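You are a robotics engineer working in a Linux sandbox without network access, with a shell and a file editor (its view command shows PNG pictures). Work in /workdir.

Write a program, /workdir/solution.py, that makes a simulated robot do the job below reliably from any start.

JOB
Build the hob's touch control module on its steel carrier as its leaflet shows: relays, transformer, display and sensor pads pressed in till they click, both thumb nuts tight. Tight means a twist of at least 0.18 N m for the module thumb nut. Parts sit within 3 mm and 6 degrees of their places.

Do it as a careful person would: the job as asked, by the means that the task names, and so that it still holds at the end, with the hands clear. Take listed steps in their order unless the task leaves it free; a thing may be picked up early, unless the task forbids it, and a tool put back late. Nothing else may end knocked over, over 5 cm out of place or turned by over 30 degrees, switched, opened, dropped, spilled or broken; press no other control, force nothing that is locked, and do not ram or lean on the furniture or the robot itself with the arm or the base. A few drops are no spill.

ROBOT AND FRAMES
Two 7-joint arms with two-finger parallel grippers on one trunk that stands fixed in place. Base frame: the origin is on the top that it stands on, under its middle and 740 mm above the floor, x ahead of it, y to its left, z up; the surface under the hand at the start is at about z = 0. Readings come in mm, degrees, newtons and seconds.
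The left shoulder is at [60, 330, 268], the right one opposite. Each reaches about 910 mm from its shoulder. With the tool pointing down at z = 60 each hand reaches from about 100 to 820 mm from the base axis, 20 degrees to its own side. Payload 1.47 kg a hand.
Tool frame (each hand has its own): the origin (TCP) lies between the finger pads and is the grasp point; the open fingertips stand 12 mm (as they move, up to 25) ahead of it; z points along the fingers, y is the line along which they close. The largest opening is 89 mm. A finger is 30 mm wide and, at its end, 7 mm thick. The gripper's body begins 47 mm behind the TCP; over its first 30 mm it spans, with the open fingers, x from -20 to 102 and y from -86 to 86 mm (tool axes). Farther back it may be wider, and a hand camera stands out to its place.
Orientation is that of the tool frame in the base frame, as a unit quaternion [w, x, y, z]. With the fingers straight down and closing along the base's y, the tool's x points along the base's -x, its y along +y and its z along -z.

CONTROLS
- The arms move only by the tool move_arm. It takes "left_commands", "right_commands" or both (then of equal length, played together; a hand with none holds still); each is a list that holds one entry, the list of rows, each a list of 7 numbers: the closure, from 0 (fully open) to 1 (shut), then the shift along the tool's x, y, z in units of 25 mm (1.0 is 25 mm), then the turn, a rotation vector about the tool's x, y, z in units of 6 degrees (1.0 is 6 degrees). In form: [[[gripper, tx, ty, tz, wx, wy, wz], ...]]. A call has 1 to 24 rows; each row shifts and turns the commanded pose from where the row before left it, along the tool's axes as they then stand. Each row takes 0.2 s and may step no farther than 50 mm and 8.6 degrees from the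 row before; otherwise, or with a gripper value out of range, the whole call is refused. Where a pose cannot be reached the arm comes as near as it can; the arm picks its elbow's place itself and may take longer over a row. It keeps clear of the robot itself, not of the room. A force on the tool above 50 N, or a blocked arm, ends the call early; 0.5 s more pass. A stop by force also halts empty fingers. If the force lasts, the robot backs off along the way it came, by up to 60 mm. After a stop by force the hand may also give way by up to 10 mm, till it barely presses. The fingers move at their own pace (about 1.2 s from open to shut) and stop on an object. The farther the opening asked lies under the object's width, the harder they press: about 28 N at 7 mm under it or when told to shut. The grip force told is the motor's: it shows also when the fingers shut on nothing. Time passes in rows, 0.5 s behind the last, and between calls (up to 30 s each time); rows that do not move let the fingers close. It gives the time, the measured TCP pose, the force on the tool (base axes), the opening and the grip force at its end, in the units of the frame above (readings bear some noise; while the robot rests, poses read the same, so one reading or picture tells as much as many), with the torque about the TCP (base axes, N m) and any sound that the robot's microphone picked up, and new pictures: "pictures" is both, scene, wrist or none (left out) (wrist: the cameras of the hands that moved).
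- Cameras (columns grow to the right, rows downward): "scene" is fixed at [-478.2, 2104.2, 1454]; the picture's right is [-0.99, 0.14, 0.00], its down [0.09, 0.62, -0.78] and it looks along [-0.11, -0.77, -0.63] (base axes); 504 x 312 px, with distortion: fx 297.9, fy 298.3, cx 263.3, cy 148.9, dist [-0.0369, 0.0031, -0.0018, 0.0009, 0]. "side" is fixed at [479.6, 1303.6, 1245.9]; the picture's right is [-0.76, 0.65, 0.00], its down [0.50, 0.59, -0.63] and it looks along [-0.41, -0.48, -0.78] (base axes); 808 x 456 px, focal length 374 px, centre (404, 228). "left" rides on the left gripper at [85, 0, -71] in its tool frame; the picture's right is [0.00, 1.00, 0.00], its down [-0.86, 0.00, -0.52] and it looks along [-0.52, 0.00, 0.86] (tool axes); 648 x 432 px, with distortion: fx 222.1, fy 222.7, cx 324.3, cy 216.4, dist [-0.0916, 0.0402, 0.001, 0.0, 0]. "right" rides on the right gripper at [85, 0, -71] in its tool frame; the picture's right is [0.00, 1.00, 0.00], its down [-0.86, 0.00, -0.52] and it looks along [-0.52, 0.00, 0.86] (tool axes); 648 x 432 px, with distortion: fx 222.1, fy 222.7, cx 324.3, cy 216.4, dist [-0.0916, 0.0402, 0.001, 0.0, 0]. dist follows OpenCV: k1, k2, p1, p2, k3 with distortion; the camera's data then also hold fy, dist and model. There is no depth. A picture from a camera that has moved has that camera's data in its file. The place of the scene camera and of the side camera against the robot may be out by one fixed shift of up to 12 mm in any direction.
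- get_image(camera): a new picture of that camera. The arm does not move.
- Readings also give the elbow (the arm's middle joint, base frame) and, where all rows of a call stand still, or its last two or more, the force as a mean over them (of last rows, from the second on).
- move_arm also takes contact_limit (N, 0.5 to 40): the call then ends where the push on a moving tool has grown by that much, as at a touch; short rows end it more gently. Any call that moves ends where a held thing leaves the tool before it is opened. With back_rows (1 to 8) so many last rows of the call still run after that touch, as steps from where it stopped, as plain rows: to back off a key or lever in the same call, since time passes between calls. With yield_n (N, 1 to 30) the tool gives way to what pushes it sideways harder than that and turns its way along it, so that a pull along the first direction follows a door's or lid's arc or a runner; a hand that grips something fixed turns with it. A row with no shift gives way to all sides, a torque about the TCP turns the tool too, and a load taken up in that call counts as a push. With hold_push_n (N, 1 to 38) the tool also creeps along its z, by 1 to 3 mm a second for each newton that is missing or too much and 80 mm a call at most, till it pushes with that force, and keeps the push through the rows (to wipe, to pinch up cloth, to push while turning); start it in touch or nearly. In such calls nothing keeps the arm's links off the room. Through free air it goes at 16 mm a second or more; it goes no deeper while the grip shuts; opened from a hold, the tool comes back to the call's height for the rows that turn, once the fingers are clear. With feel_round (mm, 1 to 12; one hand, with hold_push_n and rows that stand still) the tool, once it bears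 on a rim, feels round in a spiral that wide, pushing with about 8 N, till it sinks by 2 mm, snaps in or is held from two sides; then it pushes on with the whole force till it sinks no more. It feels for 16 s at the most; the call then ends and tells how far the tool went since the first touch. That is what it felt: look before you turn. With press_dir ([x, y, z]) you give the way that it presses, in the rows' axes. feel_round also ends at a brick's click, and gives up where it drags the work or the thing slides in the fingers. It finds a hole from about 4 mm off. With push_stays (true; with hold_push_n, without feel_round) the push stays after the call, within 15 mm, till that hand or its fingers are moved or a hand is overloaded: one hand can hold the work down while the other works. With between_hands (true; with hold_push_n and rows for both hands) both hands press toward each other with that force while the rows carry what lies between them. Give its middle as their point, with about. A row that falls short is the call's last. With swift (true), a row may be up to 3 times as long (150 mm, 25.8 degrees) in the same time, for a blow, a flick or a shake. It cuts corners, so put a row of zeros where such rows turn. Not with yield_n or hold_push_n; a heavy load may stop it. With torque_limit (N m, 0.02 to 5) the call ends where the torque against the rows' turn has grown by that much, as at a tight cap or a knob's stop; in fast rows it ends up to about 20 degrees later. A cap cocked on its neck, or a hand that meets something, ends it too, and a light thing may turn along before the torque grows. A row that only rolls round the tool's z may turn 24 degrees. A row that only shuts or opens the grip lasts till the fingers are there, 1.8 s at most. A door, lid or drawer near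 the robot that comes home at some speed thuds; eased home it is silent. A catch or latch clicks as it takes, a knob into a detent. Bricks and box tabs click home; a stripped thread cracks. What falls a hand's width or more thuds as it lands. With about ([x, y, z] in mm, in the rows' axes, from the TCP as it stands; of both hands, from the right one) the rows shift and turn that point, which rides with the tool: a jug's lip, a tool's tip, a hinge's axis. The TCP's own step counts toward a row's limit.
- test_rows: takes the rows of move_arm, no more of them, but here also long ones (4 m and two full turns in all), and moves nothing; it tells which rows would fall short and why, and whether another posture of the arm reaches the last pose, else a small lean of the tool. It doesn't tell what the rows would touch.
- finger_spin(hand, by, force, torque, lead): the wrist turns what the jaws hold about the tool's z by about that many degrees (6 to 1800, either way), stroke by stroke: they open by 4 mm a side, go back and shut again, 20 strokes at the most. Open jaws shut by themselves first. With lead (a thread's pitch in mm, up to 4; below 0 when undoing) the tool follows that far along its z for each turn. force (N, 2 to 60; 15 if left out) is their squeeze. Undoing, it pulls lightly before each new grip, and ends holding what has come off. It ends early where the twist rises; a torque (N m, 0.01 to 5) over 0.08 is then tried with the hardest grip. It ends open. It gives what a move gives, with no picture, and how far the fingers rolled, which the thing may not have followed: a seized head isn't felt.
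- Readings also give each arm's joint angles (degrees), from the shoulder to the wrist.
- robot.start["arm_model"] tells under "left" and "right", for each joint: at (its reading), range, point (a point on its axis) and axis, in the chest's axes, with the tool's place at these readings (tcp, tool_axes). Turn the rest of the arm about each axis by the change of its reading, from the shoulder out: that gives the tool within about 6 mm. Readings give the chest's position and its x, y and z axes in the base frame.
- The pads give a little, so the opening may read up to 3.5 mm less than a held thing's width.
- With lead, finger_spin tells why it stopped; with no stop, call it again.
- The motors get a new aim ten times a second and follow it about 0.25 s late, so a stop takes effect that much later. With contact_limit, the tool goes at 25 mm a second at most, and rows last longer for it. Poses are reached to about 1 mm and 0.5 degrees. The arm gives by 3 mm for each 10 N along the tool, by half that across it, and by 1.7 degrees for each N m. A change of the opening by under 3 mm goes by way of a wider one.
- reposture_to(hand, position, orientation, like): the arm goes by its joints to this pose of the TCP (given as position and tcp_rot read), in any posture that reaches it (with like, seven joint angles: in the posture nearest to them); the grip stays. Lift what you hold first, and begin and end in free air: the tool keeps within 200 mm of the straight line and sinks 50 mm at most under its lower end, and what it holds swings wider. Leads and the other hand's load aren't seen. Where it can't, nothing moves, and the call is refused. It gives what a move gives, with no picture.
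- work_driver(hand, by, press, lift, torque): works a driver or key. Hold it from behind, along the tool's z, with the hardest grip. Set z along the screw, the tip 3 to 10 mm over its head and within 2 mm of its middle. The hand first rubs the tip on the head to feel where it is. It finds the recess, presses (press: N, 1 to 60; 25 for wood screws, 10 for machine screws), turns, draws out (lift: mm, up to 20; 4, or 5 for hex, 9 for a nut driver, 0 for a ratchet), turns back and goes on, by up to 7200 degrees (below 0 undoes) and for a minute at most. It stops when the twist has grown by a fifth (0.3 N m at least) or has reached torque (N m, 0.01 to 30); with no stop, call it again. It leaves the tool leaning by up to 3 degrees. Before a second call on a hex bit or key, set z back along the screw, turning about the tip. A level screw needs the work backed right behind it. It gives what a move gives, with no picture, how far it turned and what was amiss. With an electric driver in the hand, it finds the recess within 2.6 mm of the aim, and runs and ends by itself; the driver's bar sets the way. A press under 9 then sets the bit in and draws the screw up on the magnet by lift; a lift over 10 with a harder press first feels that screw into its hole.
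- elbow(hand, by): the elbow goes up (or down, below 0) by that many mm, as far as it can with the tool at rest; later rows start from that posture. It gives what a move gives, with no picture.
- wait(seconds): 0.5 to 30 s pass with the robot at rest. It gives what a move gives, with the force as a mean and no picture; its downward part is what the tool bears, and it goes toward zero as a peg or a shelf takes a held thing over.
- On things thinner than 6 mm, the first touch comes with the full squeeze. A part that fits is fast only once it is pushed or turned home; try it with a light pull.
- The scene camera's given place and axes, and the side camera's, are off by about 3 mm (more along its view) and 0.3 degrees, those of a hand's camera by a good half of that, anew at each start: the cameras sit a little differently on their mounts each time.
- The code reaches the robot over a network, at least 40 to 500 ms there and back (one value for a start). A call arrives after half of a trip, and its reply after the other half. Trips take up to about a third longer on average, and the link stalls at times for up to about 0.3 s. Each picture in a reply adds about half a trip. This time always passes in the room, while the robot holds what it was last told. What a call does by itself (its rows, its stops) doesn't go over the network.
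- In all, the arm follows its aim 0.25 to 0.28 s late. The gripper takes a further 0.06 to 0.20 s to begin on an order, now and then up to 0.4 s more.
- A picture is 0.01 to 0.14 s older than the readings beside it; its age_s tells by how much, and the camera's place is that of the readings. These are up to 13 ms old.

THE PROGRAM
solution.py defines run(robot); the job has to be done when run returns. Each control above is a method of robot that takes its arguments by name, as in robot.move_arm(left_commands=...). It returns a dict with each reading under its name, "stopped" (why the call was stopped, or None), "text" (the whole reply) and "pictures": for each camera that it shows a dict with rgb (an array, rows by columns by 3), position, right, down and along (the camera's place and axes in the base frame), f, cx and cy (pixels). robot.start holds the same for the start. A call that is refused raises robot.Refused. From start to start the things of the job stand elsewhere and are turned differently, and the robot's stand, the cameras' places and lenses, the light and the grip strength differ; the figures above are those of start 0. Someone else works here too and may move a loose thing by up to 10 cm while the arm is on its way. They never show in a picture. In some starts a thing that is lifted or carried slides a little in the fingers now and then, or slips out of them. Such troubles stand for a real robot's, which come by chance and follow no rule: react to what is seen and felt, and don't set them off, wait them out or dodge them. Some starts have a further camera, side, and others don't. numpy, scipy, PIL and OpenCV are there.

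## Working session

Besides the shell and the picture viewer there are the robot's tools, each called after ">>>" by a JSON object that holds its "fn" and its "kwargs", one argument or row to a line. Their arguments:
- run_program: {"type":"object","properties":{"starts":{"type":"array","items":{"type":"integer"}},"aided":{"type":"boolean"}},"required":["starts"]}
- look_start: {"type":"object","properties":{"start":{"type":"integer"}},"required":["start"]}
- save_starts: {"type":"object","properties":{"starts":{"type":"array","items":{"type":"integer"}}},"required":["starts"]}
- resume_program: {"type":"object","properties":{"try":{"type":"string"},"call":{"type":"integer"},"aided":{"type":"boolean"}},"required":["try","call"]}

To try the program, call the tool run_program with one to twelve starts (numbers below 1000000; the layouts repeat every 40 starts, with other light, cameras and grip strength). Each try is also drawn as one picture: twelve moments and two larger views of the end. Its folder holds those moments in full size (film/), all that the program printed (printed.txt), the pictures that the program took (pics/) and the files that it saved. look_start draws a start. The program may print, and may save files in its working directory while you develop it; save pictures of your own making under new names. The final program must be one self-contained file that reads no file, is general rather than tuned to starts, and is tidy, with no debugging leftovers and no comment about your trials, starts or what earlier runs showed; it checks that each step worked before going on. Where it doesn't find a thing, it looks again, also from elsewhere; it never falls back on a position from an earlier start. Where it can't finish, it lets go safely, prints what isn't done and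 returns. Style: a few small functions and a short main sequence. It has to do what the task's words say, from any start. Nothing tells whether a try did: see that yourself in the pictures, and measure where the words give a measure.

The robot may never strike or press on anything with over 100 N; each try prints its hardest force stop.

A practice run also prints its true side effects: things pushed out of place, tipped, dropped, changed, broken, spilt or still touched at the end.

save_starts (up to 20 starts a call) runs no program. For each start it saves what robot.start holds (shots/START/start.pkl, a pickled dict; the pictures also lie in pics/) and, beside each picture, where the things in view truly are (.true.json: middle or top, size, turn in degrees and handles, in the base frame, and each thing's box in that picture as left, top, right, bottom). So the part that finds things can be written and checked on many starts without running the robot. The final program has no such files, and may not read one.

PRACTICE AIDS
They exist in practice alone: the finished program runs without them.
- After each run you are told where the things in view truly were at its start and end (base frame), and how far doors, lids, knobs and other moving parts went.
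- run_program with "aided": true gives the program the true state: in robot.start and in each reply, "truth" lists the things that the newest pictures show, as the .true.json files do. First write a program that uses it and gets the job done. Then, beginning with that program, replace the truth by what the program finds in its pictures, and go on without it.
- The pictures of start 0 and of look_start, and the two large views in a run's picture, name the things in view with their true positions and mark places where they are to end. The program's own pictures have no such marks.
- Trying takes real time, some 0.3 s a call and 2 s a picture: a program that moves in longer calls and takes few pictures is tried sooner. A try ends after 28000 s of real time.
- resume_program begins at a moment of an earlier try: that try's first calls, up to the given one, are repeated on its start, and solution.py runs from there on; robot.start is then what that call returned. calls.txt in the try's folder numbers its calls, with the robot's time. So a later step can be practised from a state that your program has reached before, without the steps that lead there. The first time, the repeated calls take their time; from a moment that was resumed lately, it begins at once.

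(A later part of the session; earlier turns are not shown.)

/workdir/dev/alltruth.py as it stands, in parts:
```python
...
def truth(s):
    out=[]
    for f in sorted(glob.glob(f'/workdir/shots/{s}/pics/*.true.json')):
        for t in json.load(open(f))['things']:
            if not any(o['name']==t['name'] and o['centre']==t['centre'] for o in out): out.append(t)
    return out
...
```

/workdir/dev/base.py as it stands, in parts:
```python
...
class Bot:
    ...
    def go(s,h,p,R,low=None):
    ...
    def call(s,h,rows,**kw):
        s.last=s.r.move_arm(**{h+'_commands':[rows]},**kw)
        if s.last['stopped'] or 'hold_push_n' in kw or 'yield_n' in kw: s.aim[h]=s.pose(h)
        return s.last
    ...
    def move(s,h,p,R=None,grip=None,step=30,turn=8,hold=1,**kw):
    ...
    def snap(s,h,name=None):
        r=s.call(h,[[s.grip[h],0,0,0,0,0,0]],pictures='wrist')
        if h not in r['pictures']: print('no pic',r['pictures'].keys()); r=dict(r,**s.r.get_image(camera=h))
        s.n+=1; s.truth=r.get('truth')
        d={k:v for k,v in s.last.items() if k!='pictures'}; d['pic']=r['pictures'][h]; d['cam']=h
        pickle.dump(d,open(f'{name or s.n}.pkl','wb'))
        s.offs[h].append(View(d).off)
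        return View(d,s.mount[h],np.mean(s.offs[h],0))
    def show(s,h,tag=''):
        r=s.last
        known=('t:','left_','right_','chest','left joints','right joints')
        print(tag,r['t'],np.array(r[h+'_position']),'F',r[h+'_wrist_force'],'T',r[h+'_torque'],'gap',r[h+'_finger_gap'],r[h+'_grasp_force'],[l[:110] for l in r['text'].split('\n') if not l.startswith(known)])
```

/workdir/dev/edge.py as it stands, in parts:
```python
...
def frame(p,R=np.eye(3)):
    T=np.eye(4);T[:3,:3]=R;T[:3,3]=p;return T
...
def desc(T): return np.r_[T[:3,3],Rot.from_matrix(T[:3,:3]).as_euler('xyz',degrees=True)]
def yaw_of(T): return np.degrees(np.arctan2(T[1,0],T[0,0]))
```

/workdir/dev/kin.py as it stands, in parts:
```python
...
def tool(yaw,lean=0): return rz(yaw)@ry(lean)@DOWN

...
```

```bash
cd /workdir; cat dev/base.py dev/exp.py dev/vis.py dev/alltruth.py dev/mont.py
```

```text
from edge import *
def box_pts(lo,hi): return np.array([[x,y,z] for x in (lo[0],hi[0]) for y in (lo[1],hi[1]) for z in (lo[2],hi[2])],float)
HAND=np.vstack([box_pts((-15,-52,-47),(15,52,15)),box_pts((-20,-86,-77),(102,86,-47)),box_pts((-45,-60,-170),(45,60,-77))])
class Bot:
    def __init__(s,robot,wall=-490,front=528):
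        s.r=robot; s.last=robot.start; s.n=0; s.offs={'left':[],'right':[]}; s.mount={'left':np.zeros(6),'right':np.zeros(6)}; s.wall=wall; s.front=front
        st=robot.start if 'arm_model' in robot.start else pickle.load(open('/workdir/shots/0/start.pkl','rb'))
        s.kin={h:Chain(st,h) for h in ('left','right')}
        s.aim={h:s.pose(h) for h in s.kin}
        s.grip={h:(0. if s.last[h+'_finger_gap']>85 else (1. if s.last[h+'_grasp_force']>3 else 1-s.last[h+'_finger_gap']/89)) for h in s.kin}
    def pose(s,h): return np.array(s.last[h+'_position'],float),quat_R(s.last[h+'_tcp_rot'])
    def q(s,h): return np.array(s.last[h+'_joint angles'])
    def room(s,X):
        return np.minimum(X[...,1]-s.wall,(s.front+0.51*np.minimum(X[...,2],380)-X[...,0])*.89)
    def cost(s,h,q):
        k=s.kin[h]; p,R,P,A=k.fk(q)
        B=np.stack([P[:,3],(P[:,3]+P[:,5])/2,P[:,5],P[:,6]],1); r=np.array([125,85,95,50])
        c=np.minimum((s.room(B)-r).min(1),(B[...,2]-r-20).min(1))
        c=np.minimum(c,(np.linalg.norm(B[...,:2],axis=-1)-r-30).min(1))
        c=np.minimum(c,s.room(p[:,None]+HAND@R.transpose(0,2,1)).min(1))
        m=np.minimum(q-k.lim[:,0],k.lim[:,1]-q).min(1)
        return c,m,np.maximum(0,40-c)/10+np.maximum(0,25-m)/5+np.maximum(0,32-np.abs(q[:,5]))/10+(600-P[:,3,2])/100+np.abs(q[:,4])/100+np.abs(q[:,2])/200
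    def posture(s,h,p,R,low=None):
        k=s.kin[h]
        q,ok=k.ik(p,R,np.vstack([k.seeds(p,R),s.q(h)])); q=(q+180)%360-180
        c,m,cost=s.cost(h,q); ok&=(c>0)&(m>4)
        if low is not None:
            q2,ok2=k.ik(np.array(low,float),R,q); c,m,cost2=s.cost(h,q2); ok&=ok2&(c>0)&(m>4); cost=cost+cost2
        cost=cost+np.abs(q-s.q(h)).sum(1)/300
        if not ok.any(): return None
        return q[np.argmin(np.where(ok,cost,1e9))]
    def path_ok(s,h,qa,qb):
        Q=np.linspace(qa,qb,25); p,R,P,A=s.kin[h].fk(Q); z=(p[:,None]+HAND@R.transpose(0,2,1))[...,2].min(1)
        return s.cost(h,Q)[0][1:].min()>-5 and z.min()>min(90,z[0]-3,z[-1]-3)
    def go(s,h,p,R,low=None):
        p=np.array(p,float); q=s.posture(h,p,R,low)
        if q is None: print('no posture',h,p); return False
        way=[q]
        if not s.path_ok(h,s.q(h),q):
            rng=np.random.default_rng(0)
            for i in range(200):
                v=(s.q(h)+q)/2+rng.normal(size=7)*(5+i/5)
                if s.cost(h,v[None])[1][0]>5 and s.path_ok(h,s.q(h),v) and s.path_ok(h,v,q): way=[v,q]; break
            else: print('no way',h,p); return False
        for v in way:
            pv,Rv=(p,R) if v is q else [a[0] for a in s.kin[h].fk(v[None])[:2]]
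            try: s.last=s.r.reposture_to(hand=h,position=[float(x) for x in pv],orientation=R_quat(Rv),like=[float(x) for x in v])
            except s.r.Refused as e: print('refused',e); return False
            s.aim[h]=(pv,Rv)
            if s.last['stopped']: print('STOP',s.last['stopped']); s.aim[h]=s.pose(h); return False
            if np.abs(s.q(h)-v).max()>10: print('other posture',v,s.q(h))
        return True
    def rows(s,h,p,R,grip,step=45,turn=8):
        p0,R0=s.aim[h]
        rv=Rot.from_matrix(R0.T@R).as_rotvec(degrees=True)
        n=max(1,int(np.ceil(max(np.linalg.norm(p-p0)/step,np.linalg.norm(rv)/turn))))
        out=[];Rk=R0
        for k in range(n):
            out.append([grip,*(Rk.T@(p-p0)/n/25),*(rv/n/6)])
            Rk=Rk@Rot.from_rotvec(rv/n,degrees=True).as_matrix()
        return [[float(v) for v in r] for r in out]
    def call(s,h,rows,**kw):
        s.last=s.r.move_arm(**{h+'_commands':[rows]},**kw)
        if s.last['stopped'] or 'hold_push_n' in kw or 'yield_n' in kw: s.aim[h]=s.pose(h)
        return s.last
    def err(s,h,p,R):
        pc,Rc=s.pose(h); return pc-p,Rot.from_matrix(Rc@R.T).as_rotvec(degrees=True)
    def move(s,h,p,R=None,grip=None,step=30,turn=8,hold=1,**kw):
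        if R is None: R=s.aim[h][1]
        p=np.array(p,float)
        if grip is not None: s.grip[h]=float(grip)
        rows=s.rows(h,p,R,s.grip[h],step,turn)+[[s.grip[h],0,0,0,0,0,0]]*hold
        s.aim[h]=(p,R)
        for i in range(0,len(rows),24):
            r=s.call(h,rows[i:i+24],**kw)
            if r['stopped']: break
        e=s.err(h,p,R)
        if np.linalg.norm(e[0])>3 and not r['stopped']: print('off by',*e,[l for l in r['text'].split('\n') if 'reach' in l])
        return r
    def fine(s,h,p,R=None,tol=.35,n=5):
        if R is None: R=s.aim[h][1]
        for i in range(n):
            e,w=s.err(h,p,R)
            if np.abs(e).max()<tol: break
            s.move(h,s.aim[h][0]-e*.8)
        return s.err(h,p,R)
    def jaw(s,h,gap):
        s.grip[h]=float(np.clip(1-gap/89,0,1)); return s.call(h,[[s.grip[h],0,0,0,0,0,0]])
    def wait(s,t): s.last=s.r.wait(seconds=t); return s.last
    def snap(s,h,name=None):
        r=s.call(h,[[s.grip[h],0,0,0,0,0,0]],pictures='wrist')
        if h not in r['pictures']: print('no pic',r['pictures'].keys()); r=dict(r,**s.r.get_image(camera=h))
        s.n+=1; s.truth=r.get('truth')
        d={k:v for k,v in s.last.items() if k!='pictures'}; d['pic']=r['pictures'][h]; d['cam']=h
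        pickle.dump(d,open(f'{name or s.n}.pkl','wb'))
        s.offs[h].append(View(d).off)
        return View(d,s.mount[h],np.mean(s.offs[h],0))
    def show(s,h,tag=''):
        r=s.last
        known=('t:','left_','right_','chest','left joints','right joints')
        print(tag,r['t'],np.array(r[h+'_position']),'F',r[h+'_wrist_force'],'T',r[h+'_torque'],'gap',r[h+'_finger_gap'],r[h+'_grasp_force'],[l[:110] for l in r['text'].split('\n') if not l.startswith(known)])
from base import *
def calib(b,h,T,model,yaws,z=115):
    vs=[]
    for yaw in yaws:
        R=tool(yaw,15)
        if b.go(h,np.array([*T[:2,3],z])-R[:,0]*[35,35,0],R): vs.append(b.snap(h))
    T,q=fit(vs,T,MODEL[model],(5,5,2,.1,.1,3),mount=b.mount[h],reaches=(6,4,2.5,1.5,1.5)); print('calib',desc(T),q,b.mount[h]); return T
def pick(b,h,kind,c,yaw,width,up,tyaw):
    R=tool(tyaw); T=frame(c,rz(yaw))
    z=c[2]+up+tip(width)
    b.jaw(h,width+16)
    b.go(h,[c[0],c[1],115],R,low=[c[0],c[1],z]); b.move(h,[c[0],c[1],z+30]); v=b.snap(h)
    T,q=fit([v],T,MODEL[kind],(3,3,.01,.01,.01,3)); print(kind,desc(T),q)
    p=np.r_[T[:2,3],z]; b.move(h,p); b.fine(h,p,tol=.6,n=2)
    b.jaw(h,0); b.show(h,'grip'); v=b.snap(h,kind+'_grip')
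    T,q=fit([v],T,MODEL[kind],(3,3,.01,.01,.01,3)); H=np.linalg.inv(v.tool)@T; print('  in hand',desc(H),q)
    b.move(h,[c[0],c[1],125]); b.snap(h,kind+'_lift')
    return H
def park(b,h):
    b.go(h,[260,480,300] if h=='left' else [380,-300,330],tool(180))
import numpy as np, cv2
def project(pic,P):
    P=np.asarray(P,float)-pic['position']
    z=P@pic['along']; x=P@pic['right']/z; y=P@pic['down']/z
    k1,k2,p1,p2,k3=pic.get('dist',np.zeros(5)); r2=x*x+y*y
    s=1+r2*(k1+r2*(k2+r2*k3))
    u=pic['f']*(x*s+2*p1*x*y+p2*(r2+2*x*x))+pic['cx']; v=pic.get('fy',pic['f'])*(y*s+p1*(r2+2*y*y)+2*p2*x*y)+pic['cy']
    return np.stack([np.where(z>1,u,-1e4),np.where(z>1,v,-1e4)],-1)
def ortho(pic,x0,x1,y0,y1,z=0,res=1.):
    X,Y=np.meshgrid(np.arange(x1,x0,-res),np.arange(y1,y0,-res),indexing='ij')
    uv=project(pic,np.stack([X,Y,np.full_like(X,z,dtype=float)],-1)).astype(np.float32)
    return cv2.remap(pic['rgb'],uv[...,0],uv[...,1],cv2.INTER_CUBIC)
def rect(pic,p,yaw,hx,hy,z,res=.25,grid=10):
    X,Y=np.meshgrid(np.arange(-hx,hx,res),np.arange(hy,-hy,-res))
    c,s=np.cos(np.radians(yaw)),np.sin(np.radians(yaw))
    uv=project(pic,np.stack([p[0]+c*X-s*Y,p[1]+s*X+c*Y,np.full_like(X,z,dtype=float)],-1)).astype(np.float32)
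    im=np.ascontiguousarray(cv2.remap(pic['rgb'],uv[...,0],uv[...,1],cv2.INTER_CUBIC)[...,::-1])
    if grid:
        for x in np.arange(-hx//grid*grid,hx,grid):
            for y in np.arange(-hy//grid*grid,hy,grid): cv2.circle(im,(int((x+hx)/res),int((hy-y)/res)),1 if x*y else 2,(255,0,255),-1)
    return im
import json,glob,pickle,sys
def truth(s):
    out=[]
    for f in sorted(glob.glob(f'/workdir/shots/{s}/pics/*.true.json')):
        for t in json.load(open(f))['things']:
            if not any(o['name']==t['name'] and o['centre']==t['centre'] for o in out): out.append(t)
    return out
if __name__=='__main__':
    from collections import defaultdict
    by=defaultdict(list)
    for s in range(40):
        T=truth(s)
        for t in T: by[t['name']].append((s,t))
    for n,l in by.items():
        print(n,len(l),l[0][1]['size'])
        if n in sys.argv[1:]:
            for s,t in l: print('  ',s,t['centre'],t['yaw'],t['tilt'],t['foot_top_z'],t['size'])
import sys,cv2,numpy as np
def mont(files,out,cols=2,scale=1,rot=False):
    ims=[cv2.imread(f) for f in files]
    ims=[cv2.resize(i[::-1,::-1] if rot else i,None,fx=scale,fy=scale,interpolation=cv2.INTER_CUBIC) for i in ims]
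    h=max(i.shape[0] for i in ims);w=max(i.shape[1] for i in ims)
    rows=(len(ims)+cols-1)//cols
    M=np.zeros((rows*h,cols*w,3),np.uint8)
    for k,i in enumerate(ims): M[k//cols*h:k//cols*h+i.shape[0],k%cols*w:k%cols*w+i.shape[1]]=i
    cv2.imwrite(out,M)
if __name__=='__main__':
    mont(sys.argv[5:],sys.argv[1],int(sys.argv[2]),float(sys.argv[3]),sys.argv[4]=='r')
```

View /workdir/start0/pics/000_right.png

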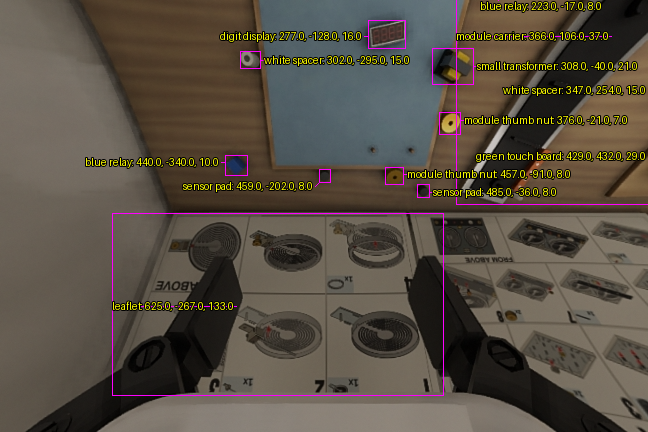

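View /workdir/start0/pics/000_side.png

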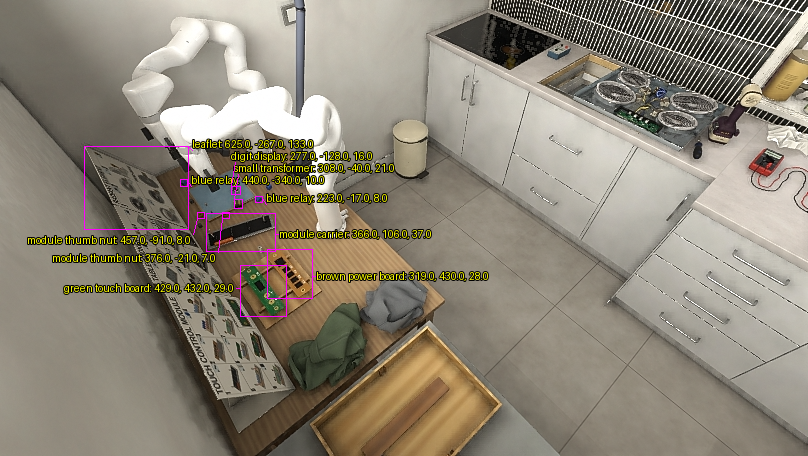

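```bash
cd /workdir; python -c "
import sys; sys.path.insert(0,'dev')
from alltruth import *
for t in truth(0): print(t)
"; cat runs/010_start0/calls.txt; cat runs/010_start0/printed.txt; ls runs/010_start0 runs/005_start0/pics
```

```text
{'name': 'module carrier', 'centre': [366.0, 106.0, 37.0], 'size': [270.0, 90.0, 74.0], 'yaw': 164.0, 'tilt': 0, 'foot_top_z': [0.0, 74.0], 'box': [284, 26, 387, 214]}
{'name': 'brown power board', 'centre': [319.0, 430.0, 28.0], 'size': [240.0, 56.0, 7.0], 'yaw': -89.0, 'tilt': 0, 'foot_top_z': [24.0, 31.0], 'box': [459, 72, 677, 129]}
{'name': 'green touch board', 'centre': [429.0, 432.0, 29.0], 'size': [240.0, 56.0, 10.0], 'yaw': -89.0, 'tilt': 0, 'foot_top_z': [24.0, 34.0], 'box': [443, 161, 597, 195]}
{'name': 'white spacer', 'centre': [347.0, 254.0, 15.0], 'size': [15.0, 15.0, 30.0], 'yaw': 169.0, 'tilt': 0, 'foot_top_z': [0.0, 30.0], 'box': [414, 119, 431, 133]}
{'name': 'white spacer', 'centre': [302.0, -295.0, 15.0], 'size': [15.0, 15.0, 30.0], 'yaw': 32.0, 'tilt': 0, 'foot_top_z': [0.0, 30.0], 'box': [26, 85, 69, 101]}
{'name': 'blue relay', 'centre': [179.0, -171.0, 10.0], 'size': [16.0, 22.0, 20.0], 'yaw': -115.0, 'tilt': 0, 'foot_top_z': [0.0, 20.0], 'box': [52, -69, 103, -12]}
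{'name': 'blue relay', 'centre': [440.0, -340.0, 10.0], 'size': [16.0, 22.0, 20.0], 'yaw': -56.0, 'tilt': 0, 'foot_top_z': [0.0, 20.0], 'box': [70, 174, 97, 191]}
{'name': 'blue relay', 'centre': [223.0, -17.0, 8.0], 'size': [16.0, 22.0, 20.0], 'yaw': -161.0, 'tilt': 90, 'foot_top_z': [0.0, 16.0], 'box': [220, 12, 246, 40]}
{'name': 'small transformer', 'centre': [308.0, -40.0, 21.0], 'size': [32.0, 28.0, 24.0], 'yaw': 69.0, 'tilt': 10, 'foot_top_z': [6.0, 36.0], 'box': [212, 84, 241, 112]}
{'name': 'digit display', 'centre': [277.0, -128.0, 16.0], 'size': [40.0, 18.0, 14.0], 'yaw': -79.0, 'tilt': 0, 'foot_top_z': [9.0, 23.0], 'box': [142, 65, 181, 87]}
{'name': 'sensor pad', 'centre': [188.0, 4.0, 8.0], 'size': [16.0, 16.0, 15.0], 'yaw': -71.0, 'tilt': 0, 'foot_top_z': [0.0, 15.0], 'box': [236, -23, 253, 2]}
{'name': 'sensor pad', 'centre': [459.0, -202.0, 8.0], 'size': [16.0, 16.0, 15.0], 'yaw': -55.0, 'tilt': 0, 'foot_top_z': [0.0, 15.0], 'box': [156, 186, 169, 197]}
{'name': 'sensor pad', 'centre': [485.0, -36.0, 8.0], 'size': [16.0, 16.0, 15.0], 'yaw': 101.0, 'tilt': 0, 'foot_top_z': [0.0, 15.0], 'box': [245, 197, 256, 209]}
{'name': 'module thumb nut', 'centre': [457.0, -91.0, 8.0], 'size': [26.0, 26.0, 14.0], 'yaw': 168.0, 'tilt': 12, 'foot_top_z': [-2.0, 18.0], 'box': [210, 183, 227, 198]}
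{'name': 'module thumb nut', 'centre': [376.0, -21.0, 7.0], 'size': [26.0, 26.0, 14.0], 'yaw': 13.0, 'tilt': 0, 'foot_top_z': [0.0, 14.0], 'box': [239, 135, 257, 153]}
{'name': 'leaflet', 'centre': [625.0, -267.0, 133.0], 'size': [420.0, 193.0, 265.0], 'yaw': -90.0, 'tilt': 0, 'foot_top_z': [0.0, 265.0], 'box': [-198, 221, 250, 490]}
1 5.7 s reposture_to
2 5.9 s get_image
3 9.1 s reposture_to
4 9.2 s get_image
5 14.8 s reposture_to
6 15.0 s get_image
7 16.8 s reposture_to
8 18.1 s move_arm
9 19.1 s move_arm
10 20.1 s move_arm
11 21.2 s move_arm
12 23.2 s move_arm
13 24.6 s move_arm
14 24.8 s get_image
15 28.0 s reposture_to
16 28.2 s get_image
17 30.6 s move_arm
18 30.7 s get_image
19 32.7 s move_arm
20 33.8 s move_arm
21 34.8 s move_arm
22 35.9 s move_arm
23 36.9 s move_arm
24 38.0 s move_arm
25 39.0 s move_arm
26 39.2 s get_image
27 40.7 s move_arm
28 41.7 s get_image
29 42.9 s move_arm
30 44.3 s move_arm
31 64.8 s move_arm
32 66.4 s move_arm
33 67.9 s move_arm
34 68.7 s move_arm
35 72.5 s reposture_to
36 78.9 s reposture_to
37 79.7 s move_arm
38 82.1 s reposture_to
39 83.0 s move_arm
40 86.5 s reposture_to
41 87.3 s move_arm
42 89.4 s move_arm
43 92.0 s reposture_to
44 94.0 s move_arm
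45 94.9 s move_arm
46 96.3 s move_arm
47 97.4 s move_arm
48 98.4 s move_arm
49 99.9 s move_arm
50 100.8 s move_arm
51 102.6 s move_arm
52 103.4 s move_arm
53 107.9 s reposture_to
54 108.8 s move_arm
off by [-1.3 -0.3 -3.2] [-0.02 -0.11  0.  ] []
seat 64.8 [365.4 106.4  39.6] F [-0.2, 0.8, 6.6] T [0.04, -0.03, -0.25] gap 56.4 27.4 ['the left tool went since the first touch: [0.0, 1.0, -1.4]']
[('brown power board', [24.0, 31.0]), ('green touch board', [24.0, 34.0])]
calib [364.36 106.63  29.32  -0.02   0.02 164.46] 0.97 [-0.12 -0.24  1.85  0.11 -0.12 -0.02]
relay [ 440.13 -340.86   -0.     -0.     -0.    -55.94] 0.93
grip 99.9 [ 439.7 -341.    31.1] F [-0.4, 0.5, 0.2] T [0.02, -0.01, 0.0] gap 22.0 28.0 []
  in hand [ -0.87   0.32  31.33 179.77  -0.18 178.98] 0.55
refused it found no way there; nothing moved
[[-0.56  0.83  0.  ]
 [ 0.83  0.56  0.  ]
 [ 0.    0.   -1.  ]]
refused it found no way there; nothing moved
runs/005_start0/pics:
000_left.json
000_left.png
000_right.json
000_right.png
000_scene.json
000_scene.png
000_side.json
000_side.png
012_left.json
012_left.png
015_left.json
015_left.png
017_left.json
017_left.png
019_left.json
019_left.png
021_left.json
021_left.png
024_left.json
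024_left.png
026_left.json
026_left.png
028_left.json
028_left.png
031_left.json
031_left.png
033_left.json
033_left.png
035_left.json
035_left.png
039_left.json
039_left.png
041_left.json
041_left.png
048_right.json
048_right.png
053_right.json
053_right.png
057_right.json
057_right.png
062_right.json
062_right.png
067_right.json
067_right.png
072_right.json
072_right.png

runs/010_start0:
1.pkl
2.pkl
3.pkl
4.pkl
5.pkl
calls.txt
film
film.png
pics
printed.txt
relay_grip.pkl
relay_lift.pkl
solution.py
state.pkl
under.pkl
```

```bash
cd /workdir; cat > solution.py <<'E'
import sys; sys.path.insert(0,'/workdir/dev')
from exp import *
def run(robot):
    b=Bot(robot); h='right'
    b.mount,H,B=pickle.load(open('/workdir/runs/010_start0/state.pkl','rb'))
    v=b.snap(h)
    T,q=fit([v],v.tool@H,MODEL['relay'],(2,.3,1,.5,.5,.5),axes=v.tool[:3,:3]); H=np.linalg.inv(v.tool)@T; print(desc(H),q)
    B[2,3]=28
    goal=B@frame((-45,0,0)); G=goal@np.linalg.inv(H); print(desc(G))
    yaw=yaw_of(B)
    R=tool(yaw); p=G[:3,3] 
    # try both
    for y in (yaw,yaw+180):
        R=tool(y); p=goal[:3,3]-R@H[:3,3]
        if b.go(h,p+[0,0,70],R,low=p): break
    b.move(h,p+[0,0,10]); v=b.snap(h,'above')
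    B2,q=fit([v],B,MODEL['power'],(3,3,.01,.01,.01,1)); print(desc(B2),q)
    T,q=fit([v],v.tool@H,MODEL['relay'],(2,.3,1,.5,.5,.5),axes=v.tool[:3,:3]); print(desc(np.linalg.inv(B2)@T),q)
    e=(B2@frame((-45,0,0)))[:2,3]-T[:2,3]; print('err',e)
    p=b.aim[h][0]+np.r_[e,0]
    for k in range(8):
        p=p-[0,0,1.5]
        b.move(h,p,step=2,hold=2); b.show(h,'down')
        if abs(b.last[h+'_wrist_force'][2])>25: break
    print(b.last['text'])
    b.snap(h,'in')
    print([ (t['name'],t['centre'],t['foot_top_z']) for t in b.truth if 'relay' in t['name']])
E
```

```text
(no output)
```

>>> {"fn": "resume_program", "kwargs": {
  "try": "010_start0",
  "call": 52,
  "aided": true
}}

```text
start 0: the program ran to its end; ended at 122 s after 13 calls; force stops 0; side effects: tm relay is still touched; picture: runs/011_start0/film.png
truly, at the start (base frame, mm): module carrier middle [366.0, 106.0, 37.0], turned 164.0 degrees; brown power board middle [319.0, 430.0, 28.0], turned -89.0 degrees; green touch board middle [429.0, 432.0, 29.0], turned -89.0 degrees; white spacer middle [347.0, 254.0, 15.0], turned 169.0 degrees; white spacer middle [302.0, -295.0, 15.0], turned 32.0 degrees; blue relay middle [179.0, -171.0, 10.0], turned -115.0 degrees; blue relay middle [440.0, -340.0, 10.0], turned -56.0 degrees; blue relay middle [223.0, -17.0, 8.0], turned -161.0 degrees; small transformer middle [308.0, -40.0, 21.0], turned 69.0 degrees; digit display middle [277.0, -128.0, 16.0], turned -79.0 degrees; sensor pad middle [188.0, 4.0, 8.0], turned -71.0 degrees; sensor pad middle [459.0, -202.0, 8.0], turned -55.0 degrees; sensor pad middle [485.0, -36.0, 8.0], turned 101.0 degrees; module thumb nut middle [457.0, -91.0, 8.0], turned 168.0 degrees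; module thumb nut middle [376.0, -21.0, 7.0], turned 13.0 degrees; leaflet middle [625.0, -267.0, 133.0], turned -90.0 degrees
truly, at the end (base frame, mm): module carrier middle [365.0, 106.0, 37.0], turned 164.0 degrees; brown power board middle [364.0, 107.0, 28.0], turned 165.0 degrees; green touch board middle [429.0, 432.0, 29.0], turned -89.0 degrees; white spacer middle [347.0, 254.0, 15.0], turned 169.0 degrees; blue relay middle [179.0, -171.0, 10.0], turned -115.0 degrees; blue relay middle [406.0, 96.0, 41.0], turned 165.0 degrees; blue relay middle [223.0, -17.0, 8.0], turned -161.0 degrees; blue relay middle [150.0, -53.0, 10.0], turned -71.0 degrees; small transformer middle [308.0, -40.0, 21.0], turned 69.0 degrees; digit display middle [277.0, -128.0, 16.0], turned -79.0 degrees; sensor pad middle [188.0, 4.0, 8.0], turned -71.0 degrees; sensor pad middle [459.0, -202.0, 8.0], turned -55.0 degrees; sensor pad middle [485.0, -36.0, 8.0], turned 101.0 degrees; module thumb nut middle [457.0, -91.0, 8.0], turned 168.0 degrees; module thumb nut middle [376.0, -21.0, 7.0], turned 13.0 degrees; leaflet middle [625.0, 160.0, 133.0], turned -90.0 degrees
[ -2.04   0.32  32.87 179.99  -0.15 179.09] 0.85
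[ 409.83   94.28   60.88 -179.99    0.14  -16.45]
off by [ 1.84 -0.04  2.42] [-0.02 -0.11  0.14] []
[364.52 106.6   28.79  -0.02   0.01 164.44] 0.84
[-50.13  -0.52  15.55   0.23   0.32   0.46] 1.0
err [-5.07  0.88]
down 112.6 [405.3  95.   69.8] F [-0.4, 0.5, -1.0] T [0.01, 0.0, 0.03] gap 21.7 28.1 []
down 113.9 [405.3  95.3  68.3] F [0.2, -0.4, 0.2] T [0.01, 0.02, -0.05] gap 21.7 26.9 []
down 115.1 [405.4  95.3  67.3] F [0.3, 0.7, -0.1] T [0.03, -0.02, 0.01] gap 21.7 28.6 []
down 116.4 [405.4  94.9  65. ] F [-0.5, 0.3, -0.7] T [0.03, 0.0, 0.01] gap 21.7 28.0 []
down 117.6 [405.3  95.1  63.2] F [-1.0, 0.4, 0.6] T [0.01, 0.0, 0.03] gap 21.7 28.2 []
down 118.9 [405.1  95.4  62.2] F [0.3, 0.4, 0.3] T [-0.02, -0.04, 0.0] gap 21.7 27.9 []
down 120.2 [405.6  96.3  62.1] F [0.3, 0.3, 3.2] T [-0.02, 0.0, 0.0] gap 21.7 28.8 []
off by [1.01 1.18 3.22] [ 0.1  -0.13  0.14] []
down 121.4 [405.7  96.4  62.1] F [-0.5, -0.5, 4.8] T [0.0, 0.06, 0.01] gap 21.7 27.7 []
t: 121.4
left_position: [260.2, 480.1, 300.0]
left_tcp_rot: [0.002, 1.0, -0.001, -0.002]
left_wrist_force: [-0.8, -0.2, 0.3]
left_mean force: [-0.16, -0.02, 0.09]
left_torque: [-0.03, -0.01, 0.01]
left_finger_gap: 69.8
left_grasp_force: 0.1
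left_joint angles: [-37.2, -45.9, 0.2, 142.5, 0.2, 83.6, -37.2]
left_elbow: [-74.9, 224.2, 509.2]
right_position: [405.7, 96.4, 62.1]
right_tcp_rot: [-0.001, 0.991, -0.134, 0.001]
right_wrist_force: [-0.5, -0.5, 4.8]
right_mean force: [-0.84, -0.46, 5.11]
right_torque: [0.0, 0.06, 0.01]
right_finger_gap: 21.7
right_grasp_force: 27.7
right_joint angles: [51.4, 27.2, -0.5, 109.4, 0.3, 43.2, 66.1]
right_elbow: [175.0, -188.4, 507.3]
right joints allow a turn about the tool's z of: [140.0, -280.0]
chest position: [-0.1, -0.0, 267.9]
chest axes: [[1.0, 0.0, 0.0001], [0.0, 1.0, 0.0], [-0.0001, 0.0, 1.0]]
[('blue relay', [179.0, -171.0, 10.0], [0.0, 20.0]), ('blue relay', [406.0, 96.0, 41.0], [31.0, 51.0]), ('blue relay', [223.0, -17.0, 8.0], [0.0, 16.0]), ('blue relay', [150.0, -53.0, 10.0], [0.0, 20.0])]
```

```bash
cd /workdir; cat > dev/showpk.py <<'E'
import sys,pickle,cv2,numpy as np
def crop(f,box=(230,130,420,330),s=4,gain=1):
    d=pickle.load(open(f,'rb')); im=d['pic']['rgb'][box[1]:box[3],box[0]:box[2],::-1].astype(float)
    im=np.clip(255*(im/255)**(1/gain),0,255).astype(np.uint8)
    return cv2.resize(im,None,fx=s,fy=s,interpolation=cv2.INTER_CUBIC)
if __name__=='__main__':
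    box=eval(sys.argv[2]); s=float(sys.argv[3]); g=float(sys.argv[4]); cols=int(sys.argv[5])
    ims=[crop(f,box,s,g) for f in sys.argv[6:]]
    while len(ims)%cols: ims.append(ims[0]*0)
    cv2.imwrite(sys.argv[1],np.vstack([np.hstack(ims[i:i+cols]) for i in range(0,len(ims),cols)]))
E
python dev/showpk.py pics/a.png "(260,190,390,330)" 4 1.6 3 runs/011_start0/1.pkl runs/011_start0/above.pkl runs/011_start0/in.pkl
```

```text
(no output)
```

View /workdir/pics/a.png

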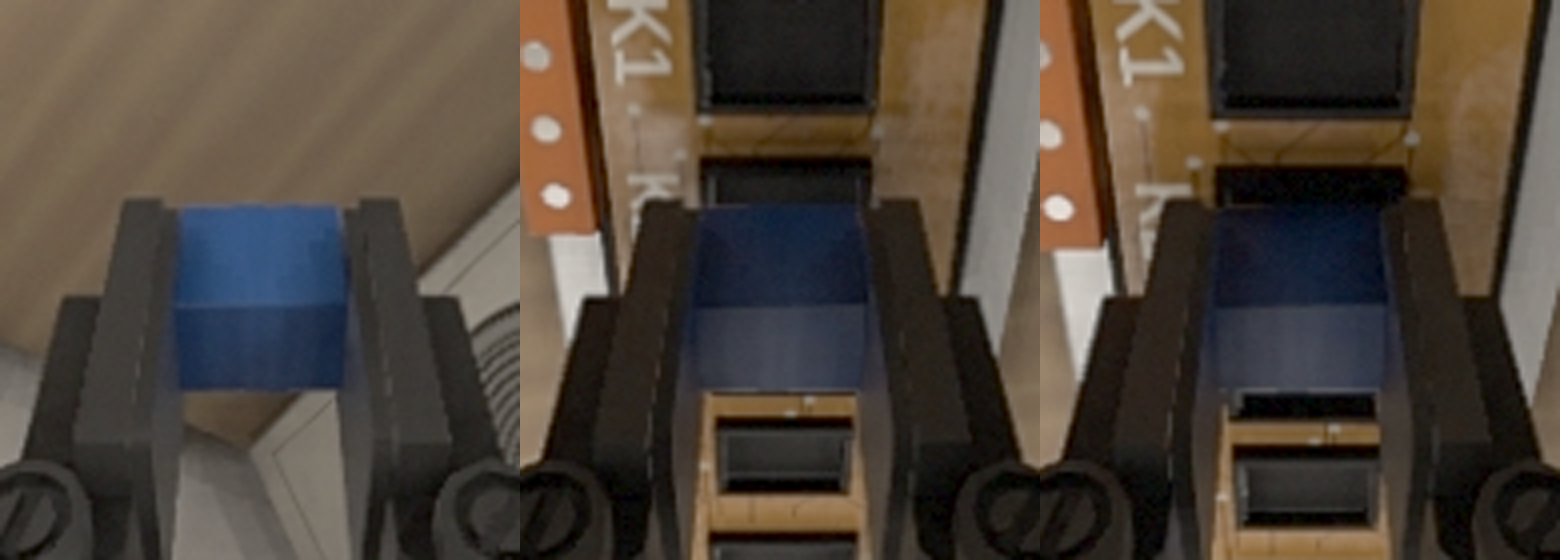

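```bash
cd /workdir; cat > solution.py <<'E'
import sys; sys.path.insert(0,'/workdir/dev')
from exp import *
def tr(b,n): print([ (t['name'],t['centre'],t['yaw'],t['tilt'],t['foot_top_z']) for t in b.truth if n in t['name']])
def run(robot):
    b=Bot(robot); h='right'
    b.call(h,[[1,0,0,0,0,0,0]]*4,hold_push_n=10,feel_round=4); b.show(h,'feel')
    b.snap(h,'in'); tr(b,'relay')
    for f in (15,20,25,30):
        b.call(h,[[1,0,0,0,0,0,0]]*6,hold_push_n=f); b.show(h,'push%d'%f)
        b.snap(h,'in%d'%f); tr(b,'relay')
E
tail -3 runs/011_start0/calls.txt
```

```text
63 120.2 s move_arm
64 121.4 s move_arm
65 122.3 s move_arm
```

>>> {"fn": "resume_program", "kwargs": {
  "try": "011_start0",
  "call": 65,
  "aided": true
}}

```text
start 0: the program ran to its end; ended at 140 s after 10 calls; force stops 0; side effects: tm relay is still touched; picture: runs/012_start0/film.png
truly, at the start (base frame, mm): module carrier middle [366.0, 106.0, 37.0], turned 164.0 degrees; brown power board middle [319.0, 430.0, 28.0], turned -89.0 degrees; green touch board middle [429.0, 432.0, 29.0], turned -89.0 degrees; white spacer middle [347.0, 254.0, 15.0], turned 169.0 degrees; white spacer middle [302.0, -295.0, 15.0], turned 32.0 degrees; blue relay middle [179.0, -171.0, 10.0], turned -115.0 degrees; blue relay middle [440.0, -340.0, 10.0], turned -56.0 degrees; blue relay middle [223.0, -17.0, 8.0], turned -161.0 degrees; small transformer middle [308.0, -40.0, 21.0], turned 69.0 degrees; digit display middle [277.0, -128.0, 16.0], turned -79.0 degrees; sensor pad middle [188.0, 4.0, 8.0], turned -71.0 degrees; sensor pad middle [459.0, -202.0, 8.0], turned -55.0 degrees; sensor pad middle [485.0, -36.0, 8.0], turned 101.0 degrees; module thumb nut middle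 [457.0, -91.0, 8.0], turned 168.0 degrees; module thumb nut middle [376.0, -21.0, 7.0], turned 13.0 degrees; leaflet middle [625.0, -267.0, 133.0], turned -90.0 degrees
truly, at the end (base frame, mm): module carrier middle [365.0, 106.0, 37.0], turned 164.0 degrees; brown power board middle [366.0, 107.0, 28.0], turned 164.0 degrees; green touch board middle [429.0, 432.0, 29.0], turned -89.0 degrees; white spacer middle [347.0, 254.0, 15.0], turned 169.0 degrees; blue relay middle [179.0, -171.0, 10.0], turned -115.0 degrees; blue relay middle [410.0, 95.0, 37.0], turned 165.0 degrees; blue relay middle [223.0, -17.0, 8.0], turned -161.0 degrees; blue relay middle [150.0, -53.0, 10.0], turned -71.0 degrees; small transformer middle [308.0, -40.0, 21.0], turned 69.0 degrees; digit display middle [277.0, -128.0, 16.0], turned -79.0 degrees; sensor pad middle [188.0, 4.0, 8.0], turned -71.0 degrees; sensor pad middle [485.0, -36.0, 8.0], turned 101.0 degrees; module thumb nut middle [457.0, -91.0, 8.0], turned 168.0 degrees; module thumb nut middle [376.0, -21.0, 7.0], turned 13.0 degrees; leaflet middle [625.0, 160.0, 133.0], turned -90.0 degrees; kit board with a blue mat middle [334.0, -160.0, 11.0], turned -90.0 degrees
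feel 127.6 [408.5  93.6  58.5] F [-1.2, -0.7, 0.2] T [0.01, 0.02, 0.02] gap 21.7 28.0 ['the right tool went since the first touch: [2.9, -2.2, -3.7]', 'heard: snap', 'stopped in row 4 (right hand): it sank and bears again, or is held from two sides; the commanded pose is now t']
[('blue relay', [179.0, -171.0, 10.0], -115.0, 0, [0.0, 20.0]), ('blue relay', [409.0, 94.0, 37.0], 165.0, 0, [27.0, 47.0]), ('blue relay', [223.0, -17.0, 8.0], -161.0, 90, [0.0, 16.0]), ('blue relay', [150.0, -53.0, 10.0], -71.0, 0, [0.0, 20.0])]
push15 130.4 [408.8  94.7  58.6] F [-5.5, -4.9, 15.2] T [-0.2, 0.18, 0.0] gap 21.7 27.9 []
[('blue relay', [179.0, -171.0, 10.0], -115.0, 0, [0.0, 20.0]), ('blue relay', [410.0, 95.0, 37.0], 165.0, 0, [27.0, 47.0]), ('blue relay', [223.0, -17.0, 8.0], -161.0, 90, [0.0, 16.0]), ('blue relay', [150.0, -53.0, 10.0], -71.0, 0, [0.0, 20.0])]
push20 133.2 [408.9  94.8  58.6] F [-6.5, -7.9, 20.9] T [-0.28, 0.24, 0.01] gap 21.7 27.6 []
[('blue relay', [179.0, -171.0, 10.0], -115.0, 0, [0.0, 20.0]), ('blue relay', [410.0, 95.0, 37.0], 165.0, 0, [27.0, 47.0]), ('blue relay', [223.0, -17.0, 8.0], -161.0, 90, [0.0, 16.0]), ('blue relay', [150.0, -53.0, 10.0], -71.0, 0, [0.0, 20.0])]
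push25 136.0 [408.9  94.8  58.6] F [-7.8, -10.0, 24.3] T [-0.34, 0.27, -0.03] gap 21.7 28.6 []
[('blue relay', [179.0, -171.0, 10.0], -115.0, 0, [0.0, 20.0]), ('blue relay', [410.0, 95.0, 37.0], 165.0, 0, [27.0, 47.0]), ('blue relay', [223.0, -17.0, 8.0], -161.0, 90, [0.0, 16.0]), ('blue relay', [150.0, -53.0, 10.0], -71.0, 0, [0.0, 20.0])]
push30 138.8 [409.   94.9  58.5] F [-10.4, -12.0, 30.0] T [-0.39, 0.25, 0.03] gap 21.7 28.1 []
[('blue relay', [179.0, -171.0, 10.0], -115.0, 0, [0.0, 20.0]), ('blue relay', [410.0, 95.0, 37.0], 165.0, 0, [27.0, 47.0]), ('blue relay', [223.0, -17.0, 8.0], -161.0, 90, [0.0, 16.0]), ('blue relay', [150.0, -53.0, 10.0], -71.0, 0, [0.0, 20.0])]
```

```bash
cd /workdir
python -c "
import pickle,numpy as np
np.set_printoptions(precision=2,suppress=True,linewidth=150)
s=pickle.load(open('shots/0/start.pkl','rb'))
print(s.keys())
for h in ('left','right'):
    m=s['arm_model'][h]
    for k,v in m.items(): print(h,k,np.array(v).tolist())
print(s['text'][:3000])
"; python dev/mont.py pics/a.png 3 0.8 n runs/005_start0/pics/0{12,15,17,19,21,24,26,28,31,33,35,39}_left.png
```

```text
dict_keys(['stopped', 'text', 't', 'left_position', 'left_tcp_rot', 'left_wrist_force', 'left_torque', 'left_finger_gap', 'left_grasp_force', 'left_joint angles', 'left_elbow', 'right_position', 'right_tcp_rot', 'right_wrist_force', 'right_torque', 'right_finger_gap', 'right_grasp_force', 'right_joint angles', 'right_elbow', 'chest position', 'chest axes', 'pictures', 'arm_model'])
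left at [50.84, -17.5, -13.13, 121.7, -4.04, 75.41, -140.67]
left range [[-175.0, 175.0], [-116.0, 118.0], [-175.0, 175.0], [-3.0, 181.0], [-175.0, 175.0], [-95.0, 178.0], [-175.0, 175.0]]
left point [[60.0, 330.0, 0.0], [60.0, 330.0, 0.0], [4.4, 398.3, 279.5], [44.4, 368.0, 294.9], [319.4, 149.9, 283.4], [319.4, 149.9, 283.4], [378.2, 101.8, 186.3]]
left axis [[0.0, 0.0, -1.0], [0.7753, 0.6315, 0.0], [0.1899, -0.2331, -0.9537], [0.6183, 0.783, -0.0683], [-0.7487, 0.6131, 0.252], [0.6336, 0.7737, -0.0001], [0.0001, 0.0, 1.0]]
left slides [False, False, False, False, False, False, False]
left tcp [378.1, 101.8, 36.5]
left tool_axes [[-1.0, -0.0003, 0.0001], [-0.0003, 1.0, 0.0], [-0.0001, 0.0, -1.0]]
right at [34.56, -19.65, -12.9, 128.15, -4.55, 71.1, -156.16]
right range [[-175.0, 175.0], [-116.0, 118.0], [-175.0, 175.0], [-3.0, 181.0], [-175.0, 175.0], [-95.0, 178.0], [-175.0, 175.0]]
right point [[60.0, -330.0, 0.0], [60.0, -330.0, 0.0], [-21.1, -385.9, 276.0], [25.2, -368.2, 293.2], [346.9, -232.6, 255.3], [346.9, -232.6, 255.3], [416.4, -201.9, 158.3]]
right axis [[0.0, 0.0, 1.0], [-0.5672, 0.8236, 0.0], [-0.2769, -0.1907, 0.9418], [-0.3797, 0.9221, 0.0751], [0.8652, 0.3827, -0.324], [-0.4045, 0.9145, 0.0], [0.0, 0.0, -1.0]]
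right slides [False, False, False, False, False, False, False]
right tcp [416.4, -201.9, 8.5]
right tool_axes [[-1.0, -0.0004, 0.0], [-0.0004, 1.0, 0.0], [0.0, 0.0, -1.0]]
t: 0.0
left_position: [377.9, 101.9, 304.3]
left_tcp_rot: [0.0, 0.0, 1.0, 0.0]
left_wrist_force: [-0.1, 0.4, -0.4]
left_torque: [-0.01, -0.01, 0.0]
left_finger_gap: 88.7
left_grasp_force: 0.0
left_joint angles: [50.8, -17.5, -13.1, 121.7, -4.0, 75.4, -140.7]
left_elbow: [45.5, 367.1, 564.0]
right_position: [416.4, -201.7, 276.4]
right_tcp_rot: [0.0, 0.0, 1.0, 0.0]
right_wrist_force: [0.5, 0.1, -0.4]
right_torque: [-0.01, 0.0, 0.01]
right_finger_gap: 88.7
right_grasp_force: 0.0
right_joint angles: [34.6, -19.6, -12.9, 128.1, -4.6, 71.1, -156.2]
right_elbow: [26.0, -367.6, 561.8]
chest position: [-0.1, -0.0, 267.9]
chest axes: [[1.0, 0.0004, 0.0], [-0.0004, 1.0, 0.0], [0.0, 0.0, 1.0]]
```

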